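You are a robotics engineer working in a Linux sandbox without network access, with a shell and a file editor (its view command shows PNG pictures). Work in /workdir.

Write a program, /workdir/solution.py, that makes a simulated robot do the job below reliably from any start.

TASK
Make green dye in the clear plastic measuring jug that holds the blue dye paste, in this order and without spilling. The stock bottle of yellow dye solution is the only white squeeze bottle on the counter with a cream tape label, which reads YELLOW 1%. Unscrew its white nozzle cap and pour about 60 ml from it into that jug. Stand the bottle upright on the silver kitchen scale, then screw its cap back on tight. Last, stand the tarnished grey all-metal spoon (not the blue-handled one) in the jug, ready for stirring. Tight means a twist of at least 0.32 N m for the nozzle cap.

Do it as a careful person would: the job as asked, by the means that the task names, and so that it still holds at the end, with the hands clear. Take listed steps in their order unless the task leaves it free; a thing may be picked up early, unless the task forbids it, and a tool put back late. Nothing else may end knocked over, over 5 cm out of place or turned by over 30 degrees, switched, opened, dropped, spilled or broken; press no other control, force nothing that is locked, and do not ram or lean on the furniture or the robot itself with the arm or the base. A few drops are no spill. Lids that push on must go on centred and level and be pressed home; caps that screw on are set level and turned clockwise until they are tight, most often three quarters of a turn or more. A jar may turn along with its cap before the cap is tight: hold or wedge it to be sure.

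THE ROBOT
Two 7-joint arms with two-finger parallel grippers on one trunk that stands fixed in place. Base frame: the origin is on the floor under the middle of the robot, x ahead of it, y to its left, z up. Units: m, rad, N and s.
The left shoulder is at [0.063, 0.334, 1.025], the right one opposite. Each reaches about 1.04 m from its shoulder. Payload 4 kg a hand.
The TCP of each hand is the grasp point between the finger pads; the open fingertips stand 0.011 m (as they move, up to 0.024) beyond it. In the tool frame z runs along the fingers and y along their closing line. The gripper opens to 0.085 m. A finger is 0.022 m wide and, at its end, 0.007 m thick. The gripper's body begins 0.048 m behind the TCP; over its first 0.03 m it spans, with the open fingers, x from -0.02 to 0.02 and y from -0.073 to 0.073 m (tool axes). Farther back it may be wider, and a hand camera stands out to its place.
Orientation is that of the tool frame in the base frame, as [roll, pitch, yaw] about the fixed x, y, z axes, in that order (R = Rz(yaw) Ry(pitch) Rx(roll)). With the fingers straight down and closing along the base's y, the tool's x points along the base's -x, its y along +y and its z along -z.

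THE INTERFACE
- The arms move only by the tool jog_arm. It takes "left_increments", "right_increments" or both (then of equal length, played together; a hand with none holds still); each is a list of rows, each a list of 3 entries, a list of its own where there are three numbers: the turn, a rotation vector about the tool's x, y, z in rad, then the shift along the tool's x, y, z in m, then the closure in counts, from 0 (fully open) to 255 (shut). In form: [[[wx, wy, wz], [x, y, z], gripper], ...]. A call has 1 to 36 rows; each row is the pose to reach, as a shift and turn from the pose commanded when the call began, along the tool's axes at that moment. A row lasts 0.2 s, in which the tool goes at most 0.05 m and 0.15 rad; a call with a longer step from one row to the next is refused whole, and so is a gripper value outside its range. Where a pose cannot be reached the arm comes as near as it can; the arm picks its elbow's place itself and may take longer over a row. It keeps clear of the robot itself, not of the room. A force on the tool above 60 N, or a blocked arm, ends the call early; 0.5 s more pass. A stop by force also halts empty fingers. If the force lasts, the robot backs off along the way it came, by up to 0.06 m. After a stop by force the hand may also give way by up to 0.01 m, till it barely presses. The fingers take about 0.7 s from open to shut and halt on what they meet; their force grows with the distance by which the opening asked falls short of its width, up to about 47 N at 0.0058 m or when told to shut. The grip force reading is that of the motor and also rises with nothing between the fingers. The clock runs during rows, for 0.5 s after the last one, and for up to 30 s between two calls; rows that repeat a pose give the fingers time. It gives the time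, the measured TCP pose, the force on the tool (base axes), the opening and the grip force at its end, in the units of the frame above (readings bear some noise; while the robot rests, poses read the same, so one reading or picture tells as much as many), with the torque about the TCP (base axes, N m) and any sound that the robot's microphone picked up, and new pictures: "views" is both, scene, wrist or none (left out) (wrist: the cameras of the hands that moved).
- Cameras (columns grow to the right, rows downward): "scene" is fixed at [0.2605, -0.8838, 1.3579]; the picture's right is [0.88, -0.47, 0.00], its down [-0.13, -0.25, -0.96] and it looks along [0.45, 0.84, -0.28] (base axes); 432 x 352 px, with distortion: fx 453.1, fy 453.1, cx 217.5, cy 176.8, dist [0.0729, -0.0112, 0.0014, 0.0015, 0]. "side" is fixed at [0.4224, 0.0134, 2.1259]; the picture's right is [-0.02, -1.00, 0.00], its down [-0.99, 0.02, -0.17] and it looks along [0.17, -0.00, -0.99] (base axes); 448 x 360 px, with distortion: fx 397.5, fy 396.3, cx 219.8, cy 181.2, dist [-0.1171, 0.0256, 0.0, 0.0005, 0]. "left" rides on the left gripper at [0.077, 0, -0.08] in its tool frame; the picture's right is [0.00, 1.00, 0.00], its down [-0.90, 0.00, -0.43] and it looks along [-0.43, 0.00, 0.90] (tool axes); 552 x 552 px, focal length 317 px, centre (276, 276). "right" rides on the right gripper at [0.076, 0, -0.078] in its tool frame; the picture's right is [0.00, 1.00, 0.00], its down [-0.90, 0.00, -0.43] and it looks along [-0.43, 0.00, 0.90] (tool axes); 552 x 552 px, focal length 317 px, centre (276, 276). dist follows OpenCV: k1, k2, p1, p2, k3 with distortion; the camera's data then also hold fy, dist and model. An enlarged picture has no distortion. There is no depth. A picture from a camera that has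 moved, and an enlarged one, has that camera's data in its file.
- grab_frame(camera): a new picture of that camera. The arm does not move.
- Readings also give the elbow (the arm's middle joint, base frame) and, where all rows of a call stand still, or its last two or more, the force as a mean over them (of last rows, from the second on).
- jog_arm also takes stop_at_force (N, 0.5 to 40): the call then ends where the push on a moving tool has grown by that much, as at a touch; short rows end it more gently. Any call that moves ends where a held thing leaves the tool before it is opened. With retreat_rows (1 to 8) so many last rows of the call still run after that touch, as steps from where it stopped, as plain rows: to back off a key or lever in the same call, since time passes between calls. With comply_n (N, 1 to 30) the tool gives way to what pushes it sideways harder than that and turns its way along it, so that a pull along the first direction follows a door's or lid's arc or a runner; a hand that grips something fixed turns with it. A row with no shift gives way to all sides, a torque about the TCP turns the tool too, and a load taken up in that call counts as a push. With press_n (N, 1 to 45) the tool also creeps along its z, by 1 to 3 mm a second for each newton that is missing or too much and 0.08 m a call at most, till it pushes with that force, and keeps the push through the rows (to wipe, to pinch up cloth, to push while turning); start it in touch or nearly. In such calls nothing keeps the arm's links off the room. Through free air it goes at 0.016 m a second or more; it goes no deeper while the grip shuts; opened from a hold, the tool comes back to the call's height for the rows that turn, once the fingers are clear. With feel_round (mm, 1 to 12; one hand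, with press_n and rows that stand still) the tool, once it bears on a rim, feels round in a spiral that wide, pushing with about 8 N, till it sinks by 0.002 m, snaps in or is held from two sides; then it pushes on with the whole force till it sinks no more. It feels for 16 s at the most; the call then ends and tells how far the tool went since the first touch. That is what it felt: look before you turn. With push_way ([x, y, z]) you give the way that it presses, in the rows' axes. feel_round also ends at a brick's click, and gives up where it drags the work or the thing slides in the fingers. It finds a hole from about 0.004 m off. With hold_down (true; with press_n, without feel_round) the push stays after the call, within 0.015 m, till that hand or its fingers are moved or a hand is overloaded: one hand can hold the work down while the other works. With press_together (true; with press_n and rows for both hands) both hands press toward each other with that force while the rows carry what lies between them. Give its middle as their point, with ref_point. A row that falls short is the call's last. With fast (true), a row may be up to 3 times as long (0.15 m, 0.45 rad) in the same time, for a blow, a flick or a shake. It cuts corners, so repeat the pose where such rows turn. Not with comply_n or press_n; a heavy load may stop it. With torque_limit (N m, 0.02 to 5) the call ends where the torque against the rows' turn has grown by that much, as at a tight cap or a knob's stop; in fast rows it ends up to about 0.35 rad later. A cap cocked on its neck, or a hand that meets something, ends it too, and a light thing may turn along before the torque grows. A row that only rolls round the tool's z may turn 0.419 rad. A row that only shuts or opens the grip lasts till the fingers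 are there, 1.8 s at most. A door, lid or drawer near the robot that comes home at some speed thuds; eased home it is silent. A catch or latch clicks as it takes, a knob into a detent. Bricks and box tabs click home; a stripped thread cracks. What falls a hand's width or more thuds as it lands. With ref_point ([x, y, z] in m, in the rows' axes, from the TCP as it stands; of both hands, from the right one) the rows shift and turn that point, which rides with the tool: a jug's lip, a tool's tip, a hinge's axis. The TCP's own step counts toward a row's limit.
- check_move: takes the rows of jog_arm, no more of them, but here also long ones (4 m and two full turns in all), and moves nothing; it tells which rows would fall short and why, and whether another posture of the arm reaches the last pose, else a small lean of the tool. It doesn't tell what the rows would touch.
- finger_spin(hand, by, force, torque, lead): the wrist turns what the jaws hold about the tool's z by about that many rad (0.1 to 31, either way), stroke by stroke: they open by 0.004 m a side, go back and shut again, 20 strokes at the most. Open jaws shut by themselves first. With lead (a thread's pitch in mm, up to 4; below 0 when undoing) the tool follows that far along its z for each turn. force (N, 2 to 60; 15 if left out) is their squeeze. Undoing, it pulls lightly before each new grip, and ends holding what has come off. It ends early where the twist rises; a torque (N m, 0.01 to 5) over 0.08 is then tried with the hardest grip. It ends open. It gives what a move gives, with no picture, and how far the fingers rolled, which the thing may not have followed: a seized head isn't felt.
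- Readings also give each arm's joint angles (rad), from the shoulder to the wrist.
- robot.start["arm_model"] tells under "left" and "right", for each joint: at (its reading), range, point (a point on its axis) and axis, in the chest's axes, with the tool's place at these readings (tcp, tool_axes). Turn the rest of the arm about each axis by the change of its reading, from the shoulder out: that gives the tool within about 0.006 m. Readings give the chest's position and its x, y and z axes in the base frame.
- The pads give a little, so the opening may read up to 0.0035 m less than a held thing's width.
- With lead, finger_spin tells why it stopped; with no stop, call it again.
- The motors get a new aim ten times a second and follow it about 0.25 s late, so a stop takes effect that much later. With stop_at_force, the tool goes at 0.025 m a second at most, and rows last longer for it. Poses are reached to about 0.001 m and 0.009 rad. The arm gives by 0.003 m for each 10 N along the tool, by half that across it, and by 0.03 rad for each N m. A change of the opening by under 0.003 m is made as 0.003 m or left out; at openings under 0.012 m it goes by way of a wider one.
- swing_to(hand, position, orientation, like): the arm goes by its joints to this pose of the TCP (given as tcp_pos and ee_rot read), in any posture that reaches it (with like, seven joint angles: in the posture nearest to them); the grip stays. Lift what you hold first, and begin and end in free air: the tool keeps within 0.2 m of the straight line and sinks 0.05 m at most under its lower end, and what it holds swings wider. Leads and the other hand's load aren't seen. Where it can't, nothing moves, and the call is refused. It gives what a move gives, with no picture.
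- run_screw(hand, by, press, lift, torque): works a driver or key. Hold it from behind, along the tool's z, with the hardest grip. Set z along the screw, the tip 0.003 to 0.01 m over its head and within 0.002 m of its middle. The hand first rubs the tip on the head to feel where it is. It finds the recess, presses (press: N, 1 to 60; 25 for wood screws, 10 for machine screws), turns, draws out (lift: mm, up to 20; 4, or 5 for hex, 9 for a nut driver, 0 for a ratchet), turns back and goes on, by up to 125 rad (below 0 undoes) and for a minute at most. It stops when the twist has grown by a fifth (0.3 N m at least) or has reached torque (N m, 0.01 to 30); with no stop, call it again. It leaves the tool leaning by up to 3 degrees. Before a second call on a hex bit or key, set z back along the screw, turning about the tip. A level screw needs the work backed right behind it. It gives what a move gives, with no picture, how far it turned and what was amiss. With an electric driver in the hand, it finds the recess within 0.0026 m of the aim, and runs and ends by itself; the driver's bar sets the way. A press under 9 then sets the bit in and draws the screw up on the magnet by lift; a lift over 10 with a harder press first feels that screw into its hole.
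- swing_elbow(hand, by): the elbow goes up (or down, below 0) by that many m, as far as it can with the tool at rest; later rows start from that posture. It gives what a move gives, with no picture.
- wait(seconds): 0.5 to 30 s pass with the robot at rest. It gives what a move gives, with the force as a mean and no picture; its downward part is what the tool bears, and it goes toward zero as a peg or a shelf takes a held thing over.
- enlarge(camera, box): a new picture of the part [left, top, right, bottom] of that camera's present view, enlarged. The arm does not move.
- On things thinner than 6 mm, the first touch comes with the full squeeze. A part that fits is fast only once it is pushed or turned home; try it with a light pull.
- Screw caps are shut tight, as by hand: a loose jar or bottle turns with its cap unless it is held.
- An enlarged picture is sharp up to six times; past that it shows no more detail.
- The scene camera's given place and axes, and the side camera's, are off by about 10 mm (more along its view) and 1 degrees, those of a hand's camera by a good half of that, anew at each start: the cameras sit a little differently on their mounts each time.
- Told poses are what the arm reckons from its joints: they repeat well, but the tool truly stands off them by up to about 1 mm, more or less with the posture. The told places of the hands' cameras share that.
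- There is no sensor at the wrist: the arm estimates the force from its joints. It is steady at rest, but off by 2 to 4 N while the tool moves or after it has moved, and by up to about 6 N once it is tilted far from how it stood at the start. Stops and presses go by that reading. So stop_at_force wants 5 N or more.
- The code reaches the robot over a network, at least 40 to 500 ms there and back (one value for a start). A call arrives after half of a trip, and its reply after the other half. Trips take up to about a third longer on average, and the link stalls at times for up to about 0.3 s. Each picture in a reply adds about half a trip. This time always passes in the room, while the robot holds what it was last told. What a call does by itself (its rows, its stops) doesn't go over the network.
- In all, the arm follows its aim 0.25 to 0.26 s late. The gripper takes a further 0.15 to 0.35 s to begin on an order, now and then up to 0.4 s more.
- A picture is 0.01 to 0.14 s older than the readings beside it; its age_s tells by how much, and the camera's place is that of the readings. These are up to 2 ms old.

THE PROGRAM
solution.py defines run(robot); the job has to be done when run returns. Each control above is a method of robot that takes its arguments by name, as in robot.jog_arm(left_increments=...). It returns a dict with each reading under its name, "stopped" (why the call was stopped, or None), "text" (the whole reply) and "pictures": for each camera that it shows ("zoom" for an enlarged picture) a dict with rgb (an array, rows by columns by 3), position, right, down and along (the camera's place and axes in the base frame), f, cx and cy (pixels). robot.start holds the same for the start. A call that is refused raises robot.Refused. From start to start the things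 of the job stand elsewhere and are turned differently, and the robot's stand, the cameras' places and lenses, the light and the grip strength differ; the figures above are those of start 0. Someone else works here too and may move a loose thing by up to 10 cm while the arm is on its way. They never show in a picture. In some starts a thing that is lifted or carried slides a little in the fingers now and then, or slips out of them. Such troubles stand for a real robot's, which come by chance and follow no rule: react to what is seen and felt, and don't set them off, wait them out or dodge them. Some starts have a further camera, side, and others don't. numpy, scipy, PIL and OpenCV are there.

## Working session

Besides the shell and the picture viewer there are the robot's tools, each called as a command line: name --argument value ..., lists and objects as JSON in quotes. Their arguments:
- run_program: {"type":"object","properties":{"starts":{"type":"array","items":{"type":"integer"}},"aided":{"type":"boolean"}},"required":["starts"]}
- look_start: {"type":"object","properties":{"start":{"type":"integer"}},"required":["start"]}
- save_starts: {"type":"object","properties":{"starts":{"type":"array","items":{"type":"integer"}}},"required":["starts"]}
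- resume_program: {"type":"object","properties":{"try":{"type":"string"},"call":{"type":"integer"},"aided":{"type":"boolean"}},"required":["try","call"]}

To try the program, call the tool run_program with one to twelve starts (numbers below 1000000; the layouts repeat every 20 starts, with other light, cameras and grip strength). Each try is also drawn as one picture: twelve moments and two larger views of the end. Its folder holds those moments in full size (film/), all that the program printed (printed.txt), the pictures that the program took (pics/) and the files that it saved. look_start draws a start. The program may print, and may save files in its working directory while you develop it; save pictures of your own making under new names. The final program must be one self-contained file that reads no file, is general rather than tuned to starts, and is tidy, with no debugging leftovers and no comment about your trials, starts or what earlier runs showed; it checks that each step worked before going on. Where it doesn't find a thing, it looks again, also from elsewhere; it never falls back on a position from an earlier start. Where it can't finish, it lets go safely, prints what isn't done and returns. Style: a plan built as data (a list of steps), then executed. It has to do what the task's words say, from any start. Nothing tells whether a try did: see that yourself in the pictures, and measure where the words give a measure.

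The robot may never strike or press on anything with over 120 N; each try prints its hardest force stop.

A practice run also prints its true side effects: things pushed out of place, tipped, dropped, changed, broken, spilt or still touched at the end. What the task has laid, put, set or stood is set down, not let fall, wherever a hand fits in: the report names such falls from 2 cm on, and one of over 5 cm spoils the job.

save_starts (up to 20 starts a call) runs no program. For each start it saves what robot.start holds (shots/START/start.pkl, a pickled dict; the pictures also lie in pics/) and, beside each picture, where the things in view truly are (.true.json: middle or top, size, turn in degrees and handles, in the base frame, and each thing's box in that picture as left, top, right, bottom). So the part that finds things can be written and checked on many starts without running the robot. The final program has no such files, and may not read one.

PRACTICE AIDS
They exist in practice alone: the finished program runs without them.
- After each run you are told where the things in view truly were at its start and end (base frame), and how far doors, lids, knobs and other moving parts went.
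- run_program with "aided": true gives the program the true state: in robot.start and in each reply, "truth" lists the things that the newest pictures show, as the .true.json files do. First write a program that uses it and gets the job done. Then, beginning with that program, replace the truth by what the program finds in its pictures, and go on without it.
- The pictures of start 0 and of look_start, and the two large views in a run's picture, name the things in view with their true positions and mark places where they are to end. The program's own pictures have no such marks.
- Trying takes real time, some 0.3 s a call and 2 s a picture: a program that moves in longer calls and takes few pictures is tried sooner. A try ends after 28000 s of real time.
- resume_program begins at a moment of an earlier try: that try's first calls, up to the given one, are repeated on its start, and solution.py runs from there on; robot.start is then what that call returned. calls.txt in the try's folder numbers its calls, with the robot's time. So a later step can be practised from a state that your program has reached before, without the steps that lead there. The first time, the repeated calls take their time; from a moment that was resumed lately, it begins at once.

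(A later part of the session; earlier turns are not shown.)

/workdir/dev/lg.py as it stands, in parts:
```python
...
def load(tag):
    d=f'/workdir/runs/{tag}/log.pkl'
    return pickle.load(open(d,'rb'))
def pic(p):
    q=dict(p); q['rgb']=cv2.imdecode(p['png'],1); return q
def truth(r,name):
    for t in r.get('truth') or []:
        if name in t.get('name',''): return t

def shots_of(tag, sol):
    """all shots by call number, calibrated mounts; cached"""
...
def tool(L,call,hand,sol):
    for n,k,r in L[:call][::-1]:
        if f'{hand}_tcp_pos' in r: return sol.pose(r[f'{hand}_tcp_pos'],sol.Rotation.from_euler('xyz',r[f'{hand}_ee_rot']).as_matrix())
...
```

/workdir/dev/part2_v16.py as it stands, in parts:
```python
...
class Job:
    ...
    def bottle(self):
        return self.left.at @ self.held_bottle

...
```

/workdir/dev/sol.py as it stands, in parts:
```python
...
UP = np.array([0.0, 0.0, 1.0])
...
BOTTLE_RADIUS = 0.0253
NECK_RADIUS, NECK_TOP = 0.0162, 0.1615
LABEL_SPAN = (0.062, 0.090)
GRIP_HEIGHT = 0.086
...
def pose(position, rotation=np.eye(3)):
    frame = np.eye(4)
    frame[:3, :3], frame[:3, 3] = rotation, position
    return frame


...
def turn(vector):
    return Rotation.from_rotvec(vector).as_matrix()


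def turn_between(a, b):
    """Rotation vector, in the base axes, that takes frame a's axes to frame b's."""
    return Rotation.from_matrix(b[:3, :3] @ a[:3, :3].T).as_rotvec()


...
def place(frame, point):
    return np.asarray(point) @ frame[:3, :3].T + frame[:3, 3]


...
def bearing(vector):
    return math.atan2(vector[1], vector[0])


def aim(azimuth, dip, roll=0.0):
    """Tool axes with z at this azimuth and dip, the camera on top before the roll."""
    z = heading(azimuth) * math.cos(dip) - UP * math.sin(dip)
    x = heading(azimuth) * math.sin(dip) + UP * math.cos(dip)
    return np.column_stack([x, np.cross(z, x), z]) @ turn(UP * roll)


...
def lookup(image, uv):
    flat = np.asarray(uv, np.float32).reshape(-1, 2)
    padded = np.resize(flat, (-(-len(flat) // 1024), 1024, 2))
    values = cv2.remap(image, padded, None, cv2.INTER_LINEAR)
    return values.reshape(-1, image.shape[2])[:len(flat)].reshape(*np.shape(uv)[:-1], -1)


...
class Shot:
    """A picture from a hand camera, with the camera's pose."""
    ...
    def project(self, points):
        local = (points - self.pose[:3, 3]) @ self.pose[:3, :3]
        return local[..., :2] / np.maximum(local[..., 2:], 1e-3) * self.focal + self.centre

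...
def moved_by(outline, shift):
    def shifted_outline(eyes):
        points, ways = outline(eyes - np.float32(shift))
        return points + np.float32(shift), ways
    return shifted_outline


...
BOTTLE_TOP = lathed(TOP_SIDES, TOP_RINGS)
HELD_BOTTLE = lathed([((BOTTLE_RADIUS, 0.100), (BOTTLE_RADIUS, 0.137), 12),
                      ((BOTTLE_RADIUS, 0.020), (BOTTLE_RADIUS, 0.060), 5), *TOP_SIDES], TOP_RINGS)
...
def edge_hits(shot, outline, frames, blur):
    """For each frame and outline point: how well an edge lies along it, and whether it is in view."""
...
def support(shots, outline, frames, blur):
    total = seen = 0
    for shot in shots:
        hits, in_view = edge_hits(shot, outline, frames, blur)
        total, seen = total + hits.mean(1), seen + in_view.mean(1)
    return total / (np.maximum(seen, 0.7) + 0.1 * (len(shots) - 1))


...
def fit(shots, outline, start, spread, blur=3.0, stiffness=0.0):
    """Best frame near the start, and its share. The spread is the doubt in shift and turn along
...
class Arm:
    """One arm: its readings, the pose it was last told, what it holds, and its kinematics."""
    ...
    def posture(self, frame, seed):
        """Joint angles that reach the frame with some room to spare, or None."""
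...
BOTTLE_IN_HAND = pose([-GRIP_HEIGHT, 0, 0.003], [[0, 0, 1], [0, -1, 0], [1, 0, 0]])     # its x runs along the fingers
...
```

View /workdir/m.png

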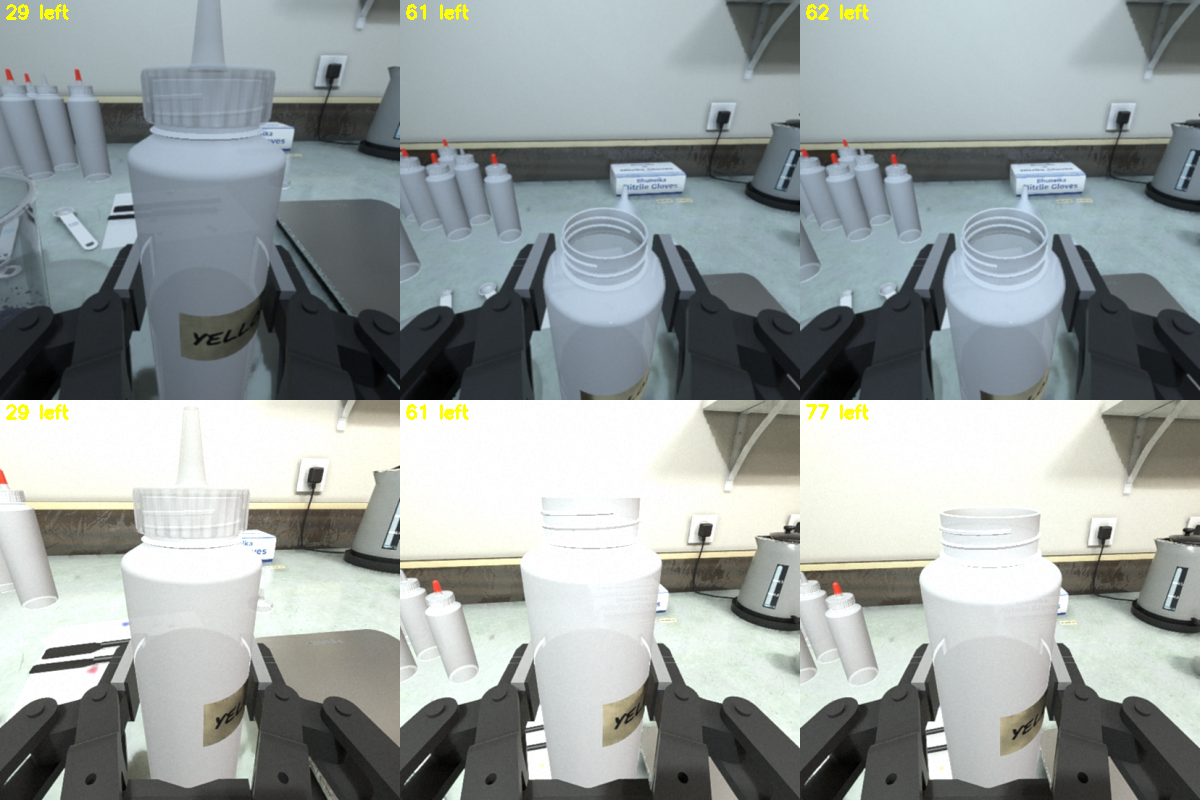

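```bash
cd /workdir/dev; cat kin.py | head -60; cat > /tmp/sw.py <<'EOF'
import sys,glob,os; sys.path.insert(0,'/workdir/dev')
from lg import *
import sol
class R: pass
def arms(D):
    r=R(); r.start=D['start']; both=[]; both+=[sol.Arm(r,h,both) for h in('left','right')]; return dict(left=both[0],right=both[1])
def fk(a,j):
    moved=np.eye(4)
    for p,ax,c in zip(a.points,a.axes,np.array(j)-a.zero):
        s=cv2.Rodrigues(ax*c)[0]; moved=moved@sol.pose(p-s@p,s)
    return moved@a.tool
def path(a,j0,j1):
    P=np.array([fk(a,np.array(j0)+(np.array(j1)-np.array(j0))*t)[:3,3] for t in np.linspace(0,1,41)])
    d=P[-1]-P[0]; t=np.clip((P-P[0])@d/(d@d+1e-12),0,1)
    return np.linalg.norm(P-P[0]-t[:,None]*d,axis=1).max(), min(P[0,2],P[-1,2])-P[:,2].min()
if __name__=='__main__':
    import collections
    S=collections.defaultdict(list)
    for d in sorted(glob.glob('/workdir/runs/01[7-9]_start*')):
        tag=os.path.basename(d); D=load(tag); A=arms(D); prev=D['start']
        steps=[(int(l.split()[0]),l.split('== ')[1]) for l in D['lines'] if '== ' in l]
        cnt=collections.Counter()
        for i,(n,k,r) in enumerate(D['log']):
            if n=='swing_to':
                h=k['hand']; st=[s for c,s in steps if c<=i][-1]; cnt[st,h]+=1
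                dev,sink=path(A[h],prev[h+'_joint angles'],r[h+'_joint angles'])
                S[st,h,cnt[st,h]].append((dev,sink,r['clock']-prev['clock']))
            if 'clock' in r: prev=r
    for k,v in S.items():
        v=np.array(v); print(k,len(v),'dev',v[:,0].min().round(3),v[:,0].max().round(3),'sink',v[:,1].min().round(3),v[:,1].max().round(3),'t',v[:,2].max().round(0))
    D=load('018_start27'); A=arms(D); a=A['left']
    j1=a.posture(sol.pose([0.48,0.44,1.1633],sol.aim(np.pi/2,np.pi/2)),sol.WRIST_DOWN); print(j1, path(a,[0.845, 0.716, -0.049, 1.459, -0.222, -0.616, 0.211],j1))
EOF
python /tmp/sw.py; sed -n 150,160p /workdir/runs/018_start27/calls.txt | cut -c1-300
```

```text
import sys; sys.path.insert(0,'/workdir/dev')
from lib0 import *
class Chain:
    def __init__(s,start,h):
        m=start['arm_model'][h]; s.at=np.array(m['at']); s.lo,s.hi=np.array(m['range']).T
        C=np.array(start['chest axes']).T; c=np.array(start['chest position'])
        s.P=np.array(m['point'])@C.T+c; s.A=np.array(m['axis'])@C.T; s.A/=np.linalg.norm(s.A,axis=1)[:,None]
        s.T0=pose(C@m['tcp']+c,Rot.from_matrix(C@np.array(m['tool_axes']).T).as_matrix())
    def fk(s,q):
        R=np.eye(3); t=np.zeros(3); P=[];A=[]
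        for i in range(7):
            p=R@s.P[i]+t; a=R@s.A[i]; P.append(p);A.append(a)
            Ri=cv2.Rodrigues(a*(q[i]-s.at[i]))[0]; R=Ri@R; t=Ri@(t-p)+p
        return pose(R@s.T0[:3,3]+t,R@s.T0[:3,:3]),np.array(P),np.array(A)
    def ik(s,T,q,n=100):
        q=np.array(q,float)
        for k in range(n):
            X,P,A=s.fk(q)
            e=np.r_[T[:3,3]-X[:3,3],0.3*Rot.from_matrix(T[:3,:3]@X[:3,:3].T).as_rotvec()]
            if np.linalg.norm(e)<1e-5: break
            J=np.vstack([np.cross(A,X[:3,3]-P).T,0.3*A.T])
            dq=J.T@np.linalg.solve(J@J.T+1e-4*np.eye(6),e); dq*=min(1,0.3/np.abs(dq).max())
            q=np.clip(q+dq,s.lo,s.hi)
        return q,np.linalg.norm(e)
('find the bottle, jug, scale and spoon', 'right', 1) 24 dev 0.025 0.121 sink 0.0 0.014 t 12.0
('find the bottle, jug, scale and spoon', 'right', 2) 24 dev 0.009 0.01 sink 0.0 0.0 t 4.0
('find the bottle, jug, scale and spoon', 'left', 1) 24 dev 0.056 0.066 sink 0.0 0.0 t 13.0
('find the bottle, jug, scale and spoon', 'left', 2) 24 dev 0.024 0.027 sink 0.0 0.0 t 6.0
('find the bottle, jug, scale and spoon', 'left', 3) 24 dev 0.034 0.036 sink 0.024 0.026 t 6.0
('find the bottle, jug, scale and spoon', 'left', 4) 24 dev 0.011 0.012 sink 0.0 0.0 t 3.0
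('find the bottle, jug, scale and spoon', 'left', 5) 24 dev 0.033 0.033 sink 0.0 0.0 t 4.0
('find the bottle, jug, scale and spoon', 'right', 3) 24 dev 0.087 0.089 sink 0.08 0.082 t 13.0
('find the bottle, jug, scale and spoon', 'right', 4) 24 dev 0.031 0.032 sink 0.0 0.0 t 5.0
('find the bottle, jug, scale and spoon', 'right', 5) 24 dev 0.006 0.007 sink 0.0 0.0 t 6.0
('take hold of the stock bottle', 'right', 1) 24 dev 0.01 0.015 sink 0.0 0.004 t 22.0
('take hold of the stock bottle', 'left', 1) 24 dev 0.213 0.466 sink 0.0 0.01 t 11.0
('unscrew its cap', 'right', 1) 24 dev 0.039 0.067 sink 0.016 0.053 t 10.0
('pour 60 ml into the jug', 'right', 1) 24 dev 0.008 0.031 sink 0.0 0.009 t 4.0
('pour 60 ml into the jug', 'right', 2) 24 dev 0.0 0.016 sink 0.0 0.0 t 3.0
('stand the bottle on the scale', 'right', 1) 23 dev 0.012 0.017 sink 0.0 0.0 t 4.0
('screw its cap on tight', 'right', 1) 22 dev 0.003 0.01 sink 0.0 0.0 t 5.0
('let go of the bottle', 'right', 1) 22 dev 0.003 0.07 sink 0.0 0.045 t 8.0
('pick up the grey spoon', 'left', 1) 21 dev 0.156 0.275 sink 0.045 0.069 t 9.0
('stand the spoon in the jug', 'right', 1) 19 dev 0.012 0.017 sink 0.0 0.0 t 2.0
('stand the spoon in the jug', 'left', 1) 18 dev 0.035 0.071 sink 0.015 0.026 t 10.0
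('pick up the grey spoon', 'left', 2) 3 dev 0.003 0.016 sink 0.0 0.004 t 8.0
('pick up the grey spoon', 'left', 3) 3 dev 0.003 0.011 sink 0.0 0.005 t 9.0
('pick up the grey spoon', 'left', 4) 3 dev 0.004 0.015 sink 0.0 0.008 t 10.0
('pick up the grey spoon', 'left', 5) 2 dev 0.003 0.005 sink 0.0 0.002 t 11.0
('pick up the grey spoon', 'left', 6) 2 dev 0.005 0.015 sink 0.0 0.0 t 11.0
('pick up the grey spoon', 'left', 7) 2 dev 0.003 0.004 sink 0.0 0.002 t 11.0
('pick up the grey spoon', 'left', 8) 1 dev 0.016 0.016 sink 0.0 0.0 t 4.0
('find the bottle, jug, scale and spoon', 'left', 6) 1 dev 0.009 0.009 sink 0.006 0.006 t 21.0
('look for the spoon', 'left', 1) 2 dev 0.027 0.041 sink 0.0 0.0 t 6.0
('look for the spoon', 'left', 2) 2 dev 0.024 0.036 sink 0.0 0.0 t 6.0
('look for the spoon', 'left', 3) 2 dev 0.017 0.047 sink 0.0 0.0 t 8.0
('take hold of the stock bottle', 'right', 2) 3 dev 0.0 0.013 sink 0.0 0.0 t 3.0
('take hold of the stock bottle', 'left', 2) 3 dev 0.0 0.001 sink 0.0 0.0 t 1.0
('pour 60 ml into the jug', 'right', 3) 3 dev 0.0 0.014 sink 0.0 0.0 t 2.0
('stopped: the left hand cannot reach [0.57 0.07 1.21]', 'left', 1) 1 dev 0.417 0.417 sink 0.0 0.0 t 9.0
('pour 60 ml into the jug', 'right', 4) 1 dev 0.012 0.012 sink 0.0 0.0 t 3.0
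('take hold of the stock bottle', 'right', 3) 1 dev 0.012 0.012 sink 0.0 0.0 t 3.0
('take hold of the stock bottle', 'left', 3) 1 dev 0.014 0.014 sink 0.009 0.009 t 3.0
('pour 60 ml into the jug', 'right', 5) 1 dev 0.0 0.0 sink 0.0 0.0 t 2.0
('take hold of the stock bottle', 'right', 4) 1 dev 0.0 0.0 sink 0.0 0.0 t 1.0
('take hold of the stock bottle', 'left', 4) 1 dev 0.0 0.0 sink 0.0 0.0 t 1.0
('pour 60 ml into the jug', 'right', 6) 1 dev 0.0 0.0 sink 0.0 0.0 t 2.0
('pour 60 ml into the jug', 'right', 7) 1 dev 0.013 0.013 sink 0.0 0.0 t 3.0
('stopped: stopped in row 11 (left hand): the arm was blocked; the commanded pose is now the measured one', 'left', 1) 1 dev 0.125 0.125 sink 0.0 0.0 t 11.0
('stopped: stopped in row 11 (left hand): the arm was blocked; the commanded pose is now the measured one', 'right', 1) 1 dev 0.053 0.053 sink 0.039 0.039 t 6.0
('look for the spoon', 'left', 4) 1 dev 0.015 0.015 sink 0.0 0.0 t 8.0
('look for the spoon', 'left', 5) 1 dev 0.014 0.014 sink 0.0 0.0 t 9.0
('look for the spoon', 'left', 6) 1 dev 0.014 0.014 sink 0.0 0.0 t 9.0
[-0.0501  0.2975  0.3197  1.1369 -0.0933  1.7207 -1.2281] (np.float64(0.2092350737061789), np.float64(0.061292107044645494))
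150 342.3 s jog_arm
151 342.5 s grab_frame
152 344.6 s jog_arm
153 344.9 s grab_frame
154 345.2 s enlarge
155 351.3 s jog_arm
156 352.2 s jog_arm
157 354.4 s jog_arm
158 354.7 s grab_frame
159 356.2 s jog_arm
160 356.4 s grab_frame
```

```bash
cd /workdir/dev; cat > /tmp/hb.py <<'EOF'
import sys,glob,os,pickle; sys.path.insert(0,'/workdir/dev')
from lg import *
import sol
out=[]
for d in sorted(glob.glob('/workdir/runs/01[5-9]_start*')):
    tag=os.path.basename(d)
    if not os.path.exists(d+'/log.pkl'): continue
    L,mounts,G=shots_of(tag,sol); last=None; prev=None; grip=0; fresh=False
    for i,(n,k,r) in enumerate(L):
        t=truth(r,'dye stock')
        if 'left_tcp_pos' in r: prev=r
        if n=='grab_frame' and k['camera']=='left' and t and 0.044<prev['left_grip_width']<0.056 and prev['left_finger_force']>15:
            T=tool(L,i+1,'left',sol); c=(np.array(t['centre'])-T[:3,3])@T[:3,:3]
            cap=truth(r,'nozzle cap'); capped=bool(cap) and np.linalg.norm(np.array(cap['centre'])-t['centre'])<0.11
            out.append(dict(tag=tag,call=i+1,pic=r['pictures']['left'],mount=mounts['left'],T=T,c=c,tilt=t['tilt'],lean=np.degrees(np.arccos(T[2,0])),capped=capped))
pickle.dump(out,open('/tmp/hb.pkl','wb')); print(len(out))
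for o in out:
    s=-(o['c'][0]+0.005)*1000
    if abs(s)>2: print(o['tag'],o['call'],'slide',s.round(1),(o['c']*1000).round(1),o['tilt'],o['lean'].round(0),o['capped'])
EOF
time python /tmp/hb.py
```

```text
477
015_start2 74 slide 2.2 [-7.2 -0.4  2.2] 66 66.0 False
016_start7 80 slide 4.3 [-9.3  0.   0.1] 2 0.0 False
016_start7 82 slide 4.9 [-9.9  0.5 -0.9] 1 3.0 False
017_start16 61 slide 6.1 [-11.1   0.2   2.3] 2 0.0 False
017_start16 63 slide 6.2 [-11.2  -0.    1.9] 0 2.0 False
017_start16 68 slide 6.3 [-11.3   0.7   2.6] 0 2.0 False
017_start16 70 slide 6.0 [-11.   -0.1   2.7] 65 65.0 False
017_start16 76 slide 6.5 [-11.5   0.4   2.3] 0 2.0 False
017_start16 80 slide 5.8 [-10.8   0.1   2. ] 1 3.0 False
017_start16 82 slide 5.1 [-10.1   0.    2.4] 0 3.0 False
017_start16 85 slide 6.1 [-11.1   0.3   2.8] 0 3.0 False
017_start16 87 slide 5.5 [-10.5   0.4   2.8] 0 2.0 False
017_start17 82 slide 8.3 [-13.3  -0.4  -2.6] 4 1.0 False
017_start17 83 slide 8.3 [-13.3  -0.4  -2.6] 4 1.0 False
017_start17 86 slide 9.0 [-14.   -0.1  -2.8] 2 7.0 False
017_start17 88 slide 8.4 [-13.4  -0.2  -3.1] 2 7.0 False
017_start6 76 slide 2.7 [-7.7 -0.9  2.3] 1 0.0 False
017_start6 82 slide 2.3 [-7.3 -0.8  2. ] 0 1.0 False
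017_start6 85 slide 2.2 [-7.2  0.1  2. ] 1 1.0 False
017_start6 87 slide 2.6 [-7.6 -0.5  2.8] 0 1.0 False
018_start17 82 slide 6.7 [-11.7   0.5  -2.1] 3 1.0 False
018_start17 85 slide 5.6 [-10.6  -0.3  -1.8] 0 3.0 False
018_start24 63 slide 4.3 [-9.3 -0.2  4. ] 1 0.0 False
018_start24 65 slide 3.6 [-8.6  0.4  4. ] 1 1.0 False
018_start24 70 slide 4.5 [-9.5  0.1  4.3] 0 1.0 False
018_start24 72 slide 4.4 [-9.4 -0.2  4.1] 64 64.0 False
018_start24 78 slide 4.4 [-9.4 -0.5  4.4] 0 1.0 False
018_start24 82 slide 4.6 [-9.6 -0.4  4.4] 0 1.0 False
018_start24 84 slide 6.8 [-11.8  -0.6   3. ] 1 2.0 False
018_start24 87 slide 6.3 [-11.3  -0.4   3.4] 0 3.0 False
018_start27 61 slide 50.6 [-55.6  -0.3   4.8] 1 2.0 False
018_start27 62 slide 50.6 [-55.6  -0.3   4.8] 1 2.0 False
018_start27 101 slide 2.8 [-7.8  0.4  1.4] 1 0.0 False
018_start32 77 slide 4.9 [-9.9 -0.6  0.9] 3 1.0 False
018_start32 79 slide 4.5 [-9.5 -0.5  1.3] 0 2.0 False
018_start32 84 slide 5.1 [-10.1  -0.5   1.2] 0 2.0 False
018_start32 86 slide 8.6 [-13.6   0.1  -0.8] 64 64.0 False
018_start32 92 slide 8.7 [-13.7  -0.1  -0.8] 0 3.0 False
018_start32 96 slide 9.5 [-14.5   0.1  -0. ] 1 3.0 False
018_start32 98 slide 8.6 [-13.6  -0.3  -1. ] 0 3.0 False
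018_start32 101 slide 9.2 [-14.2   0.1  -0.6] 0 4.0 False
real	0m26.513s
user	0m34.037s
sys	0m2.905s
```

```bash
cd /workdir/dev; cat > /tmp/hb2.py <<'EOF'
import sys,pickle,time; sys.path.insert(0,'/workdir/dev')
from lg import *
import sol
from sol import *
from multiprocessing import Pool
cv2.setNumThreads(1)
H=pickle.load(open('/tmp/hb.pkl','rb'))
def one(o):
    shot=Shot(pic(o['pic']),'left',o['mount'],False)
    unslid=o['T']@BOTTLE_IN_HAND; middle=pose(UP*GRIP_HEIGHT); outline=moved_by(HELD_BOTTLE,-middle[:3,3])
    res=[]
    for slide in (0,0.007,0.014,0.021,0.03,0.04,0.05,0.06):
        f,p=fit([shot],outline,unslid@middle@pose(-UP*slide,turn([0,-8*slide*(slide<0.025),0])),[0.002,0.001,0.003,0.008,0.04,0],5.0,0.003)
        seen=f@np.linalg.inv(middle); ch=np.linalg.inv(unslid@middle)@f
        hits,_=edge_hits(shot,BOTTLE_TOP,seen[None],1.0)
        eye=(np.linalg.inv(seen)@shot.pose)[None,:3,3]; P,_=BOTTLE_TOP(np.float32(eye))
        dark=cv2.erode(shot.rgb.min(2),np.ones((5,5)))
        lit=lookup(dark[...,None],shot.project(place(seen,P[0])))[:,0]
        res.append((-ch[2,3]*1000,np.degrees(turn_between(np.eye(4),ch))[1],p,(hits>0.6).mean(),(lit<245).mean(),support([shot],outline,f[None],1.0)[0],support([shot],BOTTLE_TOP,seen[None],1.0)[0]))
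    return np.array(res)
t=time.time()
with Pool(2) as P: R=P.map(one,H)
pickle.dump(R,open('/tmp/hb2.pkl','wb')); print(time.time()-t)
EOF
OMP_NUM_THREADS=1 OPENBLAS_NUM_THREADS=1 python /tmp/hb2.py; cat > /tmp/hb3.py <<'EOF'
import pickle,numpy as np
np.set_printoptions(precision=2,suppress=True,linewidth=200)
H=pickle.load(open('/tmp/hb.pkl','rb')); R=pickle.load(open('/tmp/hb2.pkl','rb'))
for name,key in (('share',lambda r:r[:,2]),('top',lambda r:r[:,3]),('support',lambda r:r[:,5]),('topsupport',lambda r:r[:,6])):
    M=[]
    for o,r in zip(H,R):
        s=-(o['c'][0]+0.005)*1000; good=abs(r[:,0]-s)<3; k=key(r)
        M.append(np.max(k,where=good,initial=0)-np.max(k,where=abs(r[:,0]-s)>4,initial=0))
    M=np.array(M); print(name,np.sort(M)[:14])
for o,r in zip(H,R):
    s=-(o['c'][0]+0.005)*1000; good=abs(r[:,0]-s)<3
    b=np.argmax(np.where(good,r[:,2],0)); w=np.argmax(np.where(abs(r[:,0]-s)>4,r[:,2],0))
    if not good.any() or r[b,3]<0.45 or r[b,2]-r[w,2]<0.05: print(o['tag'],o['call'],int(o['capped']),round(s,1),good.any(),r[b],r[w])
EOF
python /tmp/hb3.py
```

```text
92.7052059173584
share [-0.64 -0.62 -0.6  -0.6  -0.6  -0.58 -0.58 -0.58 -0.57 -0.57 -0.57 -0.55 -0.46 -0.46]
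top [-0.5  -0.48 -0.46 -0.44 -0.42 -0.38 -0.38 -0.38 -0.36 -0.34 -0.34 -0.34 -0.32 -0.3 ]
support [-1.03 -1.01 -0.96 -0.96 -0.94 -0.94 -0.92 -0.92 -0.91 -0.91 -0.88 -0.84 -0.77 -0.68]
topsupport [-0.57 -0.54 -0.54 -0.54 -0.52 -0.51 -0.51 -0.51 -0.49 -0.49 -0.49 -0.48 -0.45 -0.43]
015_start1 170 1 0.1 True [ 0.95 -0.48  0.54  0.36  1.    0.91  0.64] [39.97 -0.96  0.46  0.2   1.    0.69  0.27]
015_start1 194 1 0.4 True [ 1.27 -0.29  0.57  0.44  1.    0.94  0.69] [14.64 -0.67  0.45  0.18  1.    0.72  0.26]
015_start1 200 1 0.3 True [ 1.02 -0.08  0.58  0.4   1.    0.91  0.6 ] [13.12 -0.36  0.48  0.22  1.    0.75  0.33]
015_start1 206 1 -0.3 True [ 0.51 -0.35  0.58  0.4   1.    0.92  0.63] [13.49 -0.84  0.46  0.14  1.    0.69  0.13]
015_start1 212 1 -0.3 True [ 0.48 -0.21  0.56  0.42  1.    0.94  0.64] [12.42 -0.5   0.51  0.26  1.    0.77  0.3 ]
015_start1 218 1 -0.1 True [ 0.91 -0.15  0.6   0.44  1.    0.93  0.61] [12.89 -0.29  0.5   0.24  1.    0.75  0.29]
015_start2 102 1 0.3 True [ 1.21 -0.62  0.63  0.44  1.    1.05  0.7 ] [13.19 -0.77  0.51  0.32  1.    0.84  0.45]
015_start2 134 1 0.5 True [ 1.55 -0.87  0.63  0.42  1.    1.02  0.61] [13.55 -1.03  0.5   0.3   1.    0.78  0.35]
015_start2 140 1 0.6 True [ 1.42 -0.87  0.6   0.36  0.96  1.    0.57] [13.36 -1.14  0.49  0.26  0.72  0.75  0.31]
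015_start2 146 1 0.4 True [ 1.27 -0.85  0.62  0.42  1.    1.03  0.67] [13.44 -0.93  0.49  0.28  0.82  0.75  0.32]
015_start2 158 1 0.6 True [ 1.19 -0.91  0.6   0.4   0.98  0.97  0.59] [11.17 -3.26  0.46  0.28  0.78  0.71  0.32]
015_start2 164 1 0.7 True [ 1.39 -0.96  0.62  0.44  1.    1.01  0.66] [12.37 -2.92  0.48  0.28  1.    0.71  0.34]
015_start2 170 1 0.7 True [ 1.33 -0.73  0.64  0.44  0.98  1.01  0.64] [24.   -2.62  0.49  0.34  0.82  0.79  0.37]
015_start2 188 1 0.5 True [ 1.06 -0.38  0.65  0.44  1.    0.97  0.53] [12.94 -0.75  0.49  0.24  0.88  0.76  0.33]
015_start2 194 1 0.6 True [ 1.5  -0.11  0.63  0.42  0.98  0.95  0.51] [12.7  -0.79  0.46  0.22  0.7   0.73  0.27]
015_start3 102 1 0.0 True [ 1.38 -0.42  0.58  0.42  1.    0.99  0.66] [13.32 -1.05  0.56  0.36  1.    0.89  0.45]
015_start4 104 1 0.3 True [ 0.56 -0.44  0.51  0.32  1.    0.8   0.41] [12.73 -0.4   0.54  0.32  0.86  0.82  0.41]
015_start4 106 1 0.2 False [-3.66  0.42  0.62  0.48  1.    0.89  0.56] [12.69 -0.41  0.57  0.32  1.    0.91  0.41]
015_start4 112 1 0.3 False [-4.02 -0.8   0.64  0.5   1.    0.91  0.51] [-4.02 -0.8   0.64  0.5   1.    0.91  0.51]
015_start4 118 1 0.3 False [-3.16 -0.8   0.64  0.48  0.96  1.01  0.68] [12.85 -0.45  0.58  0.34  0.86  0.91  0.4 ]
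016_start10 95 1 0.0 True [-1.22 -0.51  0.61  0.42  1.    0.93  0.63] [10.67 -0.84  0.56  0.3   1.    0.78  0.35]
016_start19 95 1 0.3 False [ 6.17 -1.17  0.43  0.1   1.    0.75  0.2 ] [ 7.93 -1.23  0.55  0.34  1.    0.94  0.49]
016_start8 95 1 -0.5 False [ 4.79 -0.8   0.6   0.42  0.76  0.96  0.52] [ 4.79 -0.8   0.6   0.42  0.76  0.96  0.52]
016_start8 97 1 -0.5 False [ 5.1  -0.23  0.58  0.38  0.7   1.03  0.57] [ 5.1  -0.23  0.58  0.38  0.7   1.03  0.57]
016_start8 103 1 -0.5 False [ 7.65 -0.88  0.57  0.36  1.    1.01  0.48] [ 7.67 -0.88  0.58  0.38  1.    1.01  0.49]
016_start9 95 1 -0.2 False [8.56 0.26 0.6  0.46 1.   0.84 0.54] [8.56 0.26 0.6  0.46 1.   0.84 0.54]
016_start9 97 1 -0.3 False [ 8.63 -0.13  0.62  0.48  1.    0.89  0.49] [ 8.63 -0.13  0.62  0.48  1.    0.89  0.49]
017_start12 29 1 -0.1 True [-0.71 -0.56  0.64  0.56  1.    1.13  0.99] [10.45  1.46  0.6   0.48  1.    0.94  0.66]
017_start12 101 1 0.1 False [ 8.13 -0.18  0.6   0.44  1.    0.96  0.54] [ 8.13 -0.18  0.6   0.44  1.    0.96  0.54]
017_start12 124 1 0.1 True [-0.38 -0.53  0.64  0.54  1.    1.12  0.87] [11.73 -0.29  0.61  0.38  1.    1.01  0.52]
017_start15 29 1 0.7 True [-1.14 -0.59  0.44  0.2   0.86  0.63  0.11] [11.65  0.1   0.5   0.28  0.9   0.88  0.34]
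017_start15 61 0 0.3 True [ 3.13 -0.47  0.37  0.1   0.48  0.57  0.02] [9.24 1.69 0.5  0.4  0.68 0.86 0.56]
017_start15 101 1 0.2 False [ 9.6  -0.78  0.57  0.36  0.76  0.88  0.48] [ 9.6  -0.78  0.57  0.36  0.76  0.88  0.48]
017_start16 101 1 0.0 True [-0.53 -0.49  0.57  0.44  1.    1.01  0.67] [ 9.3  -0.85  0.6   0.4   0.84  0.93  0.45]
017_start17 86 0 9.0 True [10.17 -4.82  0.39  0.08  1.    0.68  0.14] [17.34 -5.52  0.52  0.34  1.    0.9   0.51]
017_start21 145 1 -0.2 True [ 0.17 -0.75  0.56  0.34  1.    0.92  0.51] [11.98 -1.37  0.54  0.3   1.    0.84  0.39]
017_start22 101 1 0.5 True [ 1.28 -0.08  0.58  0.42  1.    0.91  0.58] [11.45 -0.6   0.54  0.28  1.    0.8   0.27]
018_start17 129 1 0.0 True [-0.43 -0.7   0.57  0.38  1.    1.02  0.69] [11.77 -0.69  0.49  0.18  0.98  0.76  0.24]
018_start23 100 1 0.1 True [ 0.92 -0.58  0.49  0.42  1.    0.69  0.44] [12.9  -0.93  0.52  0.34  1.    0.82  0.51]
018_start23 130 1 -0.1 True [ 0.88 -1.26  0.5   0.34  1.    0.74  0.46] [13.14 -0.69  0.41  0.18  1.    0.68  0.29]
018_start25 100 1 0.2 True [ 0.5  -0.86  0.55  0.42  1.    0.9   0.67] [22.66 -4.04  0.46  0.32  1.    0.73  0.38]
018_start27 145 1 -0.0 True [ 0.58 -0.69  0.57  0.4   1.    0.93  0.65] [14.19 -0.34  0.49  0.24  1.    0.8   0.4 ]
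018_start28 61 0 -0.3 False [ 6.62 -0.33  0.44  0.24  0.36  0.77  0.34] [ 7.01 -0.32  0.46  0.24  0.38  0.75  0.31]
018_start28 62 0 -0.3 True [ 2.11 -0.38  0.36  0.1   0.46  0.57  0.01] [ 6.57 -0.09  0.56  0.38  0.64  0.84  0.44]
018_start28 64 0 1.0 True [ 2.9  -0.46  0.39  0.1   0.46  0.66  0.03] [ 7.42 -0.19  0.6   0.44  0.6   0.94  0.54]
018_start28 71 0 -0.5 True [ 0.67 -0.35  0.61  0.4   0.62  1.18  0.7 ] [ 6.36 -0.03  0.5   0.24  0.56  0.95  0.32]
018_start28 72 0 -0.5 True [ 0.64 -0.37  0.6   0.38  0.62  1.17  0.69] [ 6.4  -0.01  0.48  0.2   0.56  0.95  0.32]
018_start28 89 0 0.8 True [ 3.53 -0.58  0.33  0.06  0.34  0.45 -0.07] [13.6  -0.58  0.45  0.2   0.56  0.78  0.32]
018_start28 92 0 0.8 False [ 4.25 -0.24  0.37  0.06  0.42  0.6  -0.03] [ 7.84 -0.14  0.57  0.38  0.56  0.94  0.49]
018_start28 97 0 0.5 True [ 1.12 -0.49  0.62  0.42  0.72  1.2   0.72] [ 6.76 -0.32  0.51  0.24  0.62  0.97  0.32]
018_start28 98 0 0.5 True [ 1.01 -0.34  0.55  0.34  0.54  1.06  0.62] [15.06 -0.34  0.51  0.2   0.58  0.8   0.24]
018_start28 115 0 0.3 True [ 0.3  -0.47  0.58  0.42  0.72  0.88  0.6 ] [ 7.43 -0.16  0.48  0.28  0.62  0.73  0.36]
018_start28 116 0 1.3 True [ 2.89 -0.67  0.31  0.08  0.4   0.47 -0.03] [ 7.52 -0.17  0.46  0.28  0.6   0.72  0.34]
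018_start28 138 0 0.5 True [ 0.8  -0.35  0.55  0.32  0.56  1.08  0.62] [ 6.51 -0.3   0.51  0.22  0.5   0.92  0.28]
018_start28 139 0 0.5 True [ 0.8  -0.4   0.56  0.32  0.56  1.1   0.62] [ 6.54 -0.28  0.51  0.22  0.5   0.94  0.28]
018_start30 100 1 0.1 True [ 0.84 -0.36  0.5   0.34  0.92  0.77  0.42] [12.93 -0.35  0.5   0.3   0.7   0.78  0.39]
018_start31 100 1 -0.2 True [ 0.6  -0.58  0.63  0.52  1.    1.03  0.9 ] [ 9.63 -1.26  0.6   0.42  1.    0.88  0.54]
018_start32 61 0 0.6 False [ 5.07 -0.64  0.4   0.22  0.54  0.57  0.24] [ 7.81 -0.91  0.46  0.3   0.58  0.68  0.45]
018_start32 62 0 -0.4 False [ 7.6  -1.09  0.42  0.26  0.44  0.65  0.38] [ 7.6  -1.09  0.42  0.26  0.44  0.65  0.38]
```

```bash
cd /workdir/dev; cat > /tmp/hb4.py <<'EOF'
import sys,pickle,time; sys.path.insert(0,'/workdir/dev')
from lg import *
import sol
from sol import *
from multiprocessing import Pool
cv2.setNumThreads(1)
H=pickle.load(open('/tmp/hb.pkl','rb'))
H=[o for o in H if not o['capped']]
def marked(shot,bottle):
    eye=place(np.linalg.inv(bottle),shot.pose[:3,3])
    grey=cv2.GaussianBlur(shot.rgb.mean(2),(0,0),0.8)
    slope=np.dstack([cv2.Sobel(grey,-1,dx,1-dx)/8 for dx in (1,0)])
    P,W=[],[]
    for low,high,least,count in ((LABEL_SPAN[0]-0.004,LABEL_SPAN[1]+0.004,8,30),(0.136,NECK_TOP+0.001,1.5,80)):
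        z,a=(g.ravel() for g in np.meshgrid(np.arange(low,high,0.0002),bearing(eye)+np.radians(np.arange(-54,55,6)),indexing='ij'))
        r=np.interp(z,[0.1385,0.1423,0.1458,0.150],[BOTTLE_RADIUS,0.024,0.018,NECK_RADIUS])
        pts=np.c_[r*np.cos(a),r*np.sin(a),z]
        g=lookup(slope,shot.project(place(bottle,pts))); s=abs(g[:,1]).reshape(-1,19)
        top=(s>=cv2.dilate(s,np.ones((7,1))))&(s>least)
        best=np.argsort(-(s*top).ravel())[:min(count,top.sum())]
        P.append(pts[best]); W.append(np.c_[-g[best,1],g[best,0],0*best]@shot.pose[:3,:3].T@bottle[:3,:3])
    P,W=np.float32(np.vstack(P)),np.float32(np.vstack(W))
    def outline(eyes):
        p,w=HELD_BOTTLE(eyes)
        return np.concatenate([p,np.tile(P,(len(p),1,1))],1),np.concatenate([w,np.tile(W,(len(p),1,1))],1)
    return outline
middle=pose(UP*GRIP_HEIGHT)
def run(tag):
    O=[o for o in H if o['tag']==tag]
    # reference: a standing one if there is one, else the first unslid one
    cand=[o for o in O if abs(o['c'][0]+0.005)<0.0015 and o['lean']<10]
    ref=min(cand,key=lambda o:o['T'][2,3])
    shot=Shot(pic(ref['pic']),'left',ref['mount'],False)
    f,p=fit([shot],moved_by(HELD_BOTTLE,-middle[:3,3]),ref['T']@BOTTLE_IN_HAND@middle,[0.0015,0.001,0.001,0.008,0.01,0],3.0,0.003)
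    out=marked(shot,f@np.linalg.inv(middle)); outline=moved_by(out,-middle[:3,3]); RR=[]
    for o in O:
        shot=Shot(pic(o['pic']),'left',o['mount'],False); unslid=o['T']@BOTTLE_IN_HAND; res=[]
        for slide in (0,0.005,0.01,0.015,0.02,0.03):
            f,p=fit([shot],outline,unslid@middle@pose(-UP*slide,turn([0,-6*slide*(slide<0.025),0])),[0.002,0.001,0.002,0.008,0.03,0.03],3.0,0.003)
            ch=np.linalg.inv(unslid@middle)@f
            res.append((-ch[2,3]*1000,np.degrees(turn_between(np.eye(4),ch))[1],p,support([shot],outline,f[None],1.0)[0]))
        RR.append((o['tag'],o['call'],ref['call'],-(o['c'][0]+0.005)*1000,np.array(res)))
    return RR
t=time.time()
with Pool(2) as P: R=sum(P.map(run,sorted({o['tag'] for o in H})),[])
pickle.dump(R,open('/tmp/hb4.pkl','wb')); print(time.time()-t,len(R))
EOF
OMP_NUM_THREADS=1 OPENBLAS_NUM_THREADS=1 python /tmp/hb4.py; cat > /tmp/hb5.py <<'EOF'
import pickle,numpy as np
np.set_printoptions(precision=2,suppress=True,linewidth=200)
R=pickle.load(open('/tmp/hb4.pkl','rb'))
for c in (2,3):
    M=[np.max(r[:,c],where=abs(r[:,0]-s)<3,initial=0)-np.max(r[:,c],where=abs(r[:,0]-s)>4,initial=0) for _,_,_,s,r in R]; print(np.sort(M)[:20])
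print('err sd',np.std([r[np.argmax(r[:,3]),0]-s for _,_,_,s,r in R if s<30]))
for tag,call,ref,s,r in R:
    good=abs(r[:,0]-s)<3
    b=np.argmax(np.where(good,r[:,3],0)); w=np.argmax(np.where(abs(r[:,0]-s)>4,r[:,3],0))
    if not good.any() or r[b,2]<0.5 or r[b,3]-r[w,3]<0.2: print(tag,call,ref,round(s,1),good.any(),r[b],r[w])
EOF
python /tmp/hb5.py
```

```text
86.11002779006958 312
[-0.37 -0.35  0.11  0.21  0.22  0.24  0.26  0.26  0.26  0.26  0.26  0.27  0.27  0.28  0.28  0.29  0.3   0.3   0.3   0.31]
[-0.5  -0.49  0.23  0.34  0.34  0.35  0.38  0.39  0.46  0.46  0.47  0.47  0.48  0.48  0.5   0.51  0.52  0.52  0.52  0.53]
err sd 0.7124469400671855
018_start27 61 74 50.6 False [ 2.12 -2.22  0.25  0.36] [26.78 -1.53  0.35  0.5 ]
018_start27 62 74 50.6 False [ 1.63 -2.12  0.26  0.38] [26.36 -1.42  0.37  0.49]
```

```bash
cd /workdir/dev; python - <<'EOF'
import sys; sys.path.insert(0,'/workdir/dev')
from lg import *
import sol
ims=[]
for tag,calls in (('018_start26',(147,149,152,155)),('018_start24',(149,151,154,157))):
    L=load(tag)['log']
    for c in calls:
        n,k,r=L[c-1]
        if n=='grab_frame':
            im=pic(r['pictures'][k['camera']])['rgb'][...,::-1]
            ims.append(im.copy()); cv2.putText(ims[-1],f'{c} {k["camera"]}',(5,18),0,.6,(0,255,255),2)
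print(len(ims))
ims=ims[1:4]+ims[5:8]
cv2.imwrite('/workdir/m.png',np.vstack([np.hstack(ims[:3]),np.hstack(ims[3:6])]))
EOF
cat clear.py | head -60
```

```text
8
import sys; sys.path.insert(0,'/workdir/dev')
from lg import *
from sol import *
# hand points in tool frame at w=.05
pts=[]
def seg(a,b,hx):
    for t in np.linspace(0,1,8):
        y,z=np.array(a)*(1-t)+np.array(b)*t
        for x in np.linspace(-hx,hx,5):
            for s in (-1,1): pts.append([x,s*y,z])
seg((.033,.021),(.036,-.015),.011); seg((.036,-.015),(.058,-.026),.0135); seg((.058,-.026),(.069,-.075),.0135); seg((.069,-.075),(.04,-.09),.0135)
seg((.045,-.02),(.02,-.075),.0195)
for z in np.linspace(-.07,-.2,10):
    for a in np.linspace(0,6.28,16): pts.append([.04*np.cos(a),.045*np.sin(a),z])
cam=[[x,y,z] for x in (.055,.1) for y in (-.022,0,.022) for z in (-.075,-.11)]
H=np.array(pts+cam)
B=np.array([[r*np.cos(a),r*np.sin(a),z] for r,z in [(.0253,z) for z in np.linspace(0,.141,15)]+[(.0177,.148),(.0162,.1615)] for a in np.linspace(0,6.28,24)])
J=[[r*np.cos(a),r*np.sin(a),z] for r,z in [(.0566,.1124),(.0538,.1124),(.054,.10),(.052,.085),(.05,.07)] for a in np.linspace(0,6.28,120)]
J+=[[r*np.cos(radians(31))+w*.5,r*np.sin(radians(31))-w*.86,z] for r in np.linspace(.055,.092,8) for z in (.105,.09) for w in (-.01,0,.01)]
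J=np.array(J)
from scipy.spatial import cKDTree
K=cKDTree(J)
def clear(t,s):
    b,o=[np.interp(t,POUR_PATH[:,0],POUR_PATH[:,k]) for k in (1,2)]
    A=turn([radians(t),0,0]); B_=pose(np.array([-.01,b,JUG_HEIGHT+o+s])-A@LIP,A); T=B_@np.linalg.inv(BOTTLE_IN_HAND@pose(-UP*s))
    return K.query(place(T,H))[0].min()*1000,K.query(place(B_,B))[0].min()*1000
for s in (0,.006,.012): print(s,[np.round(clear(t,s)).astype(int).tolist() for t in range(0,91,6)])
```

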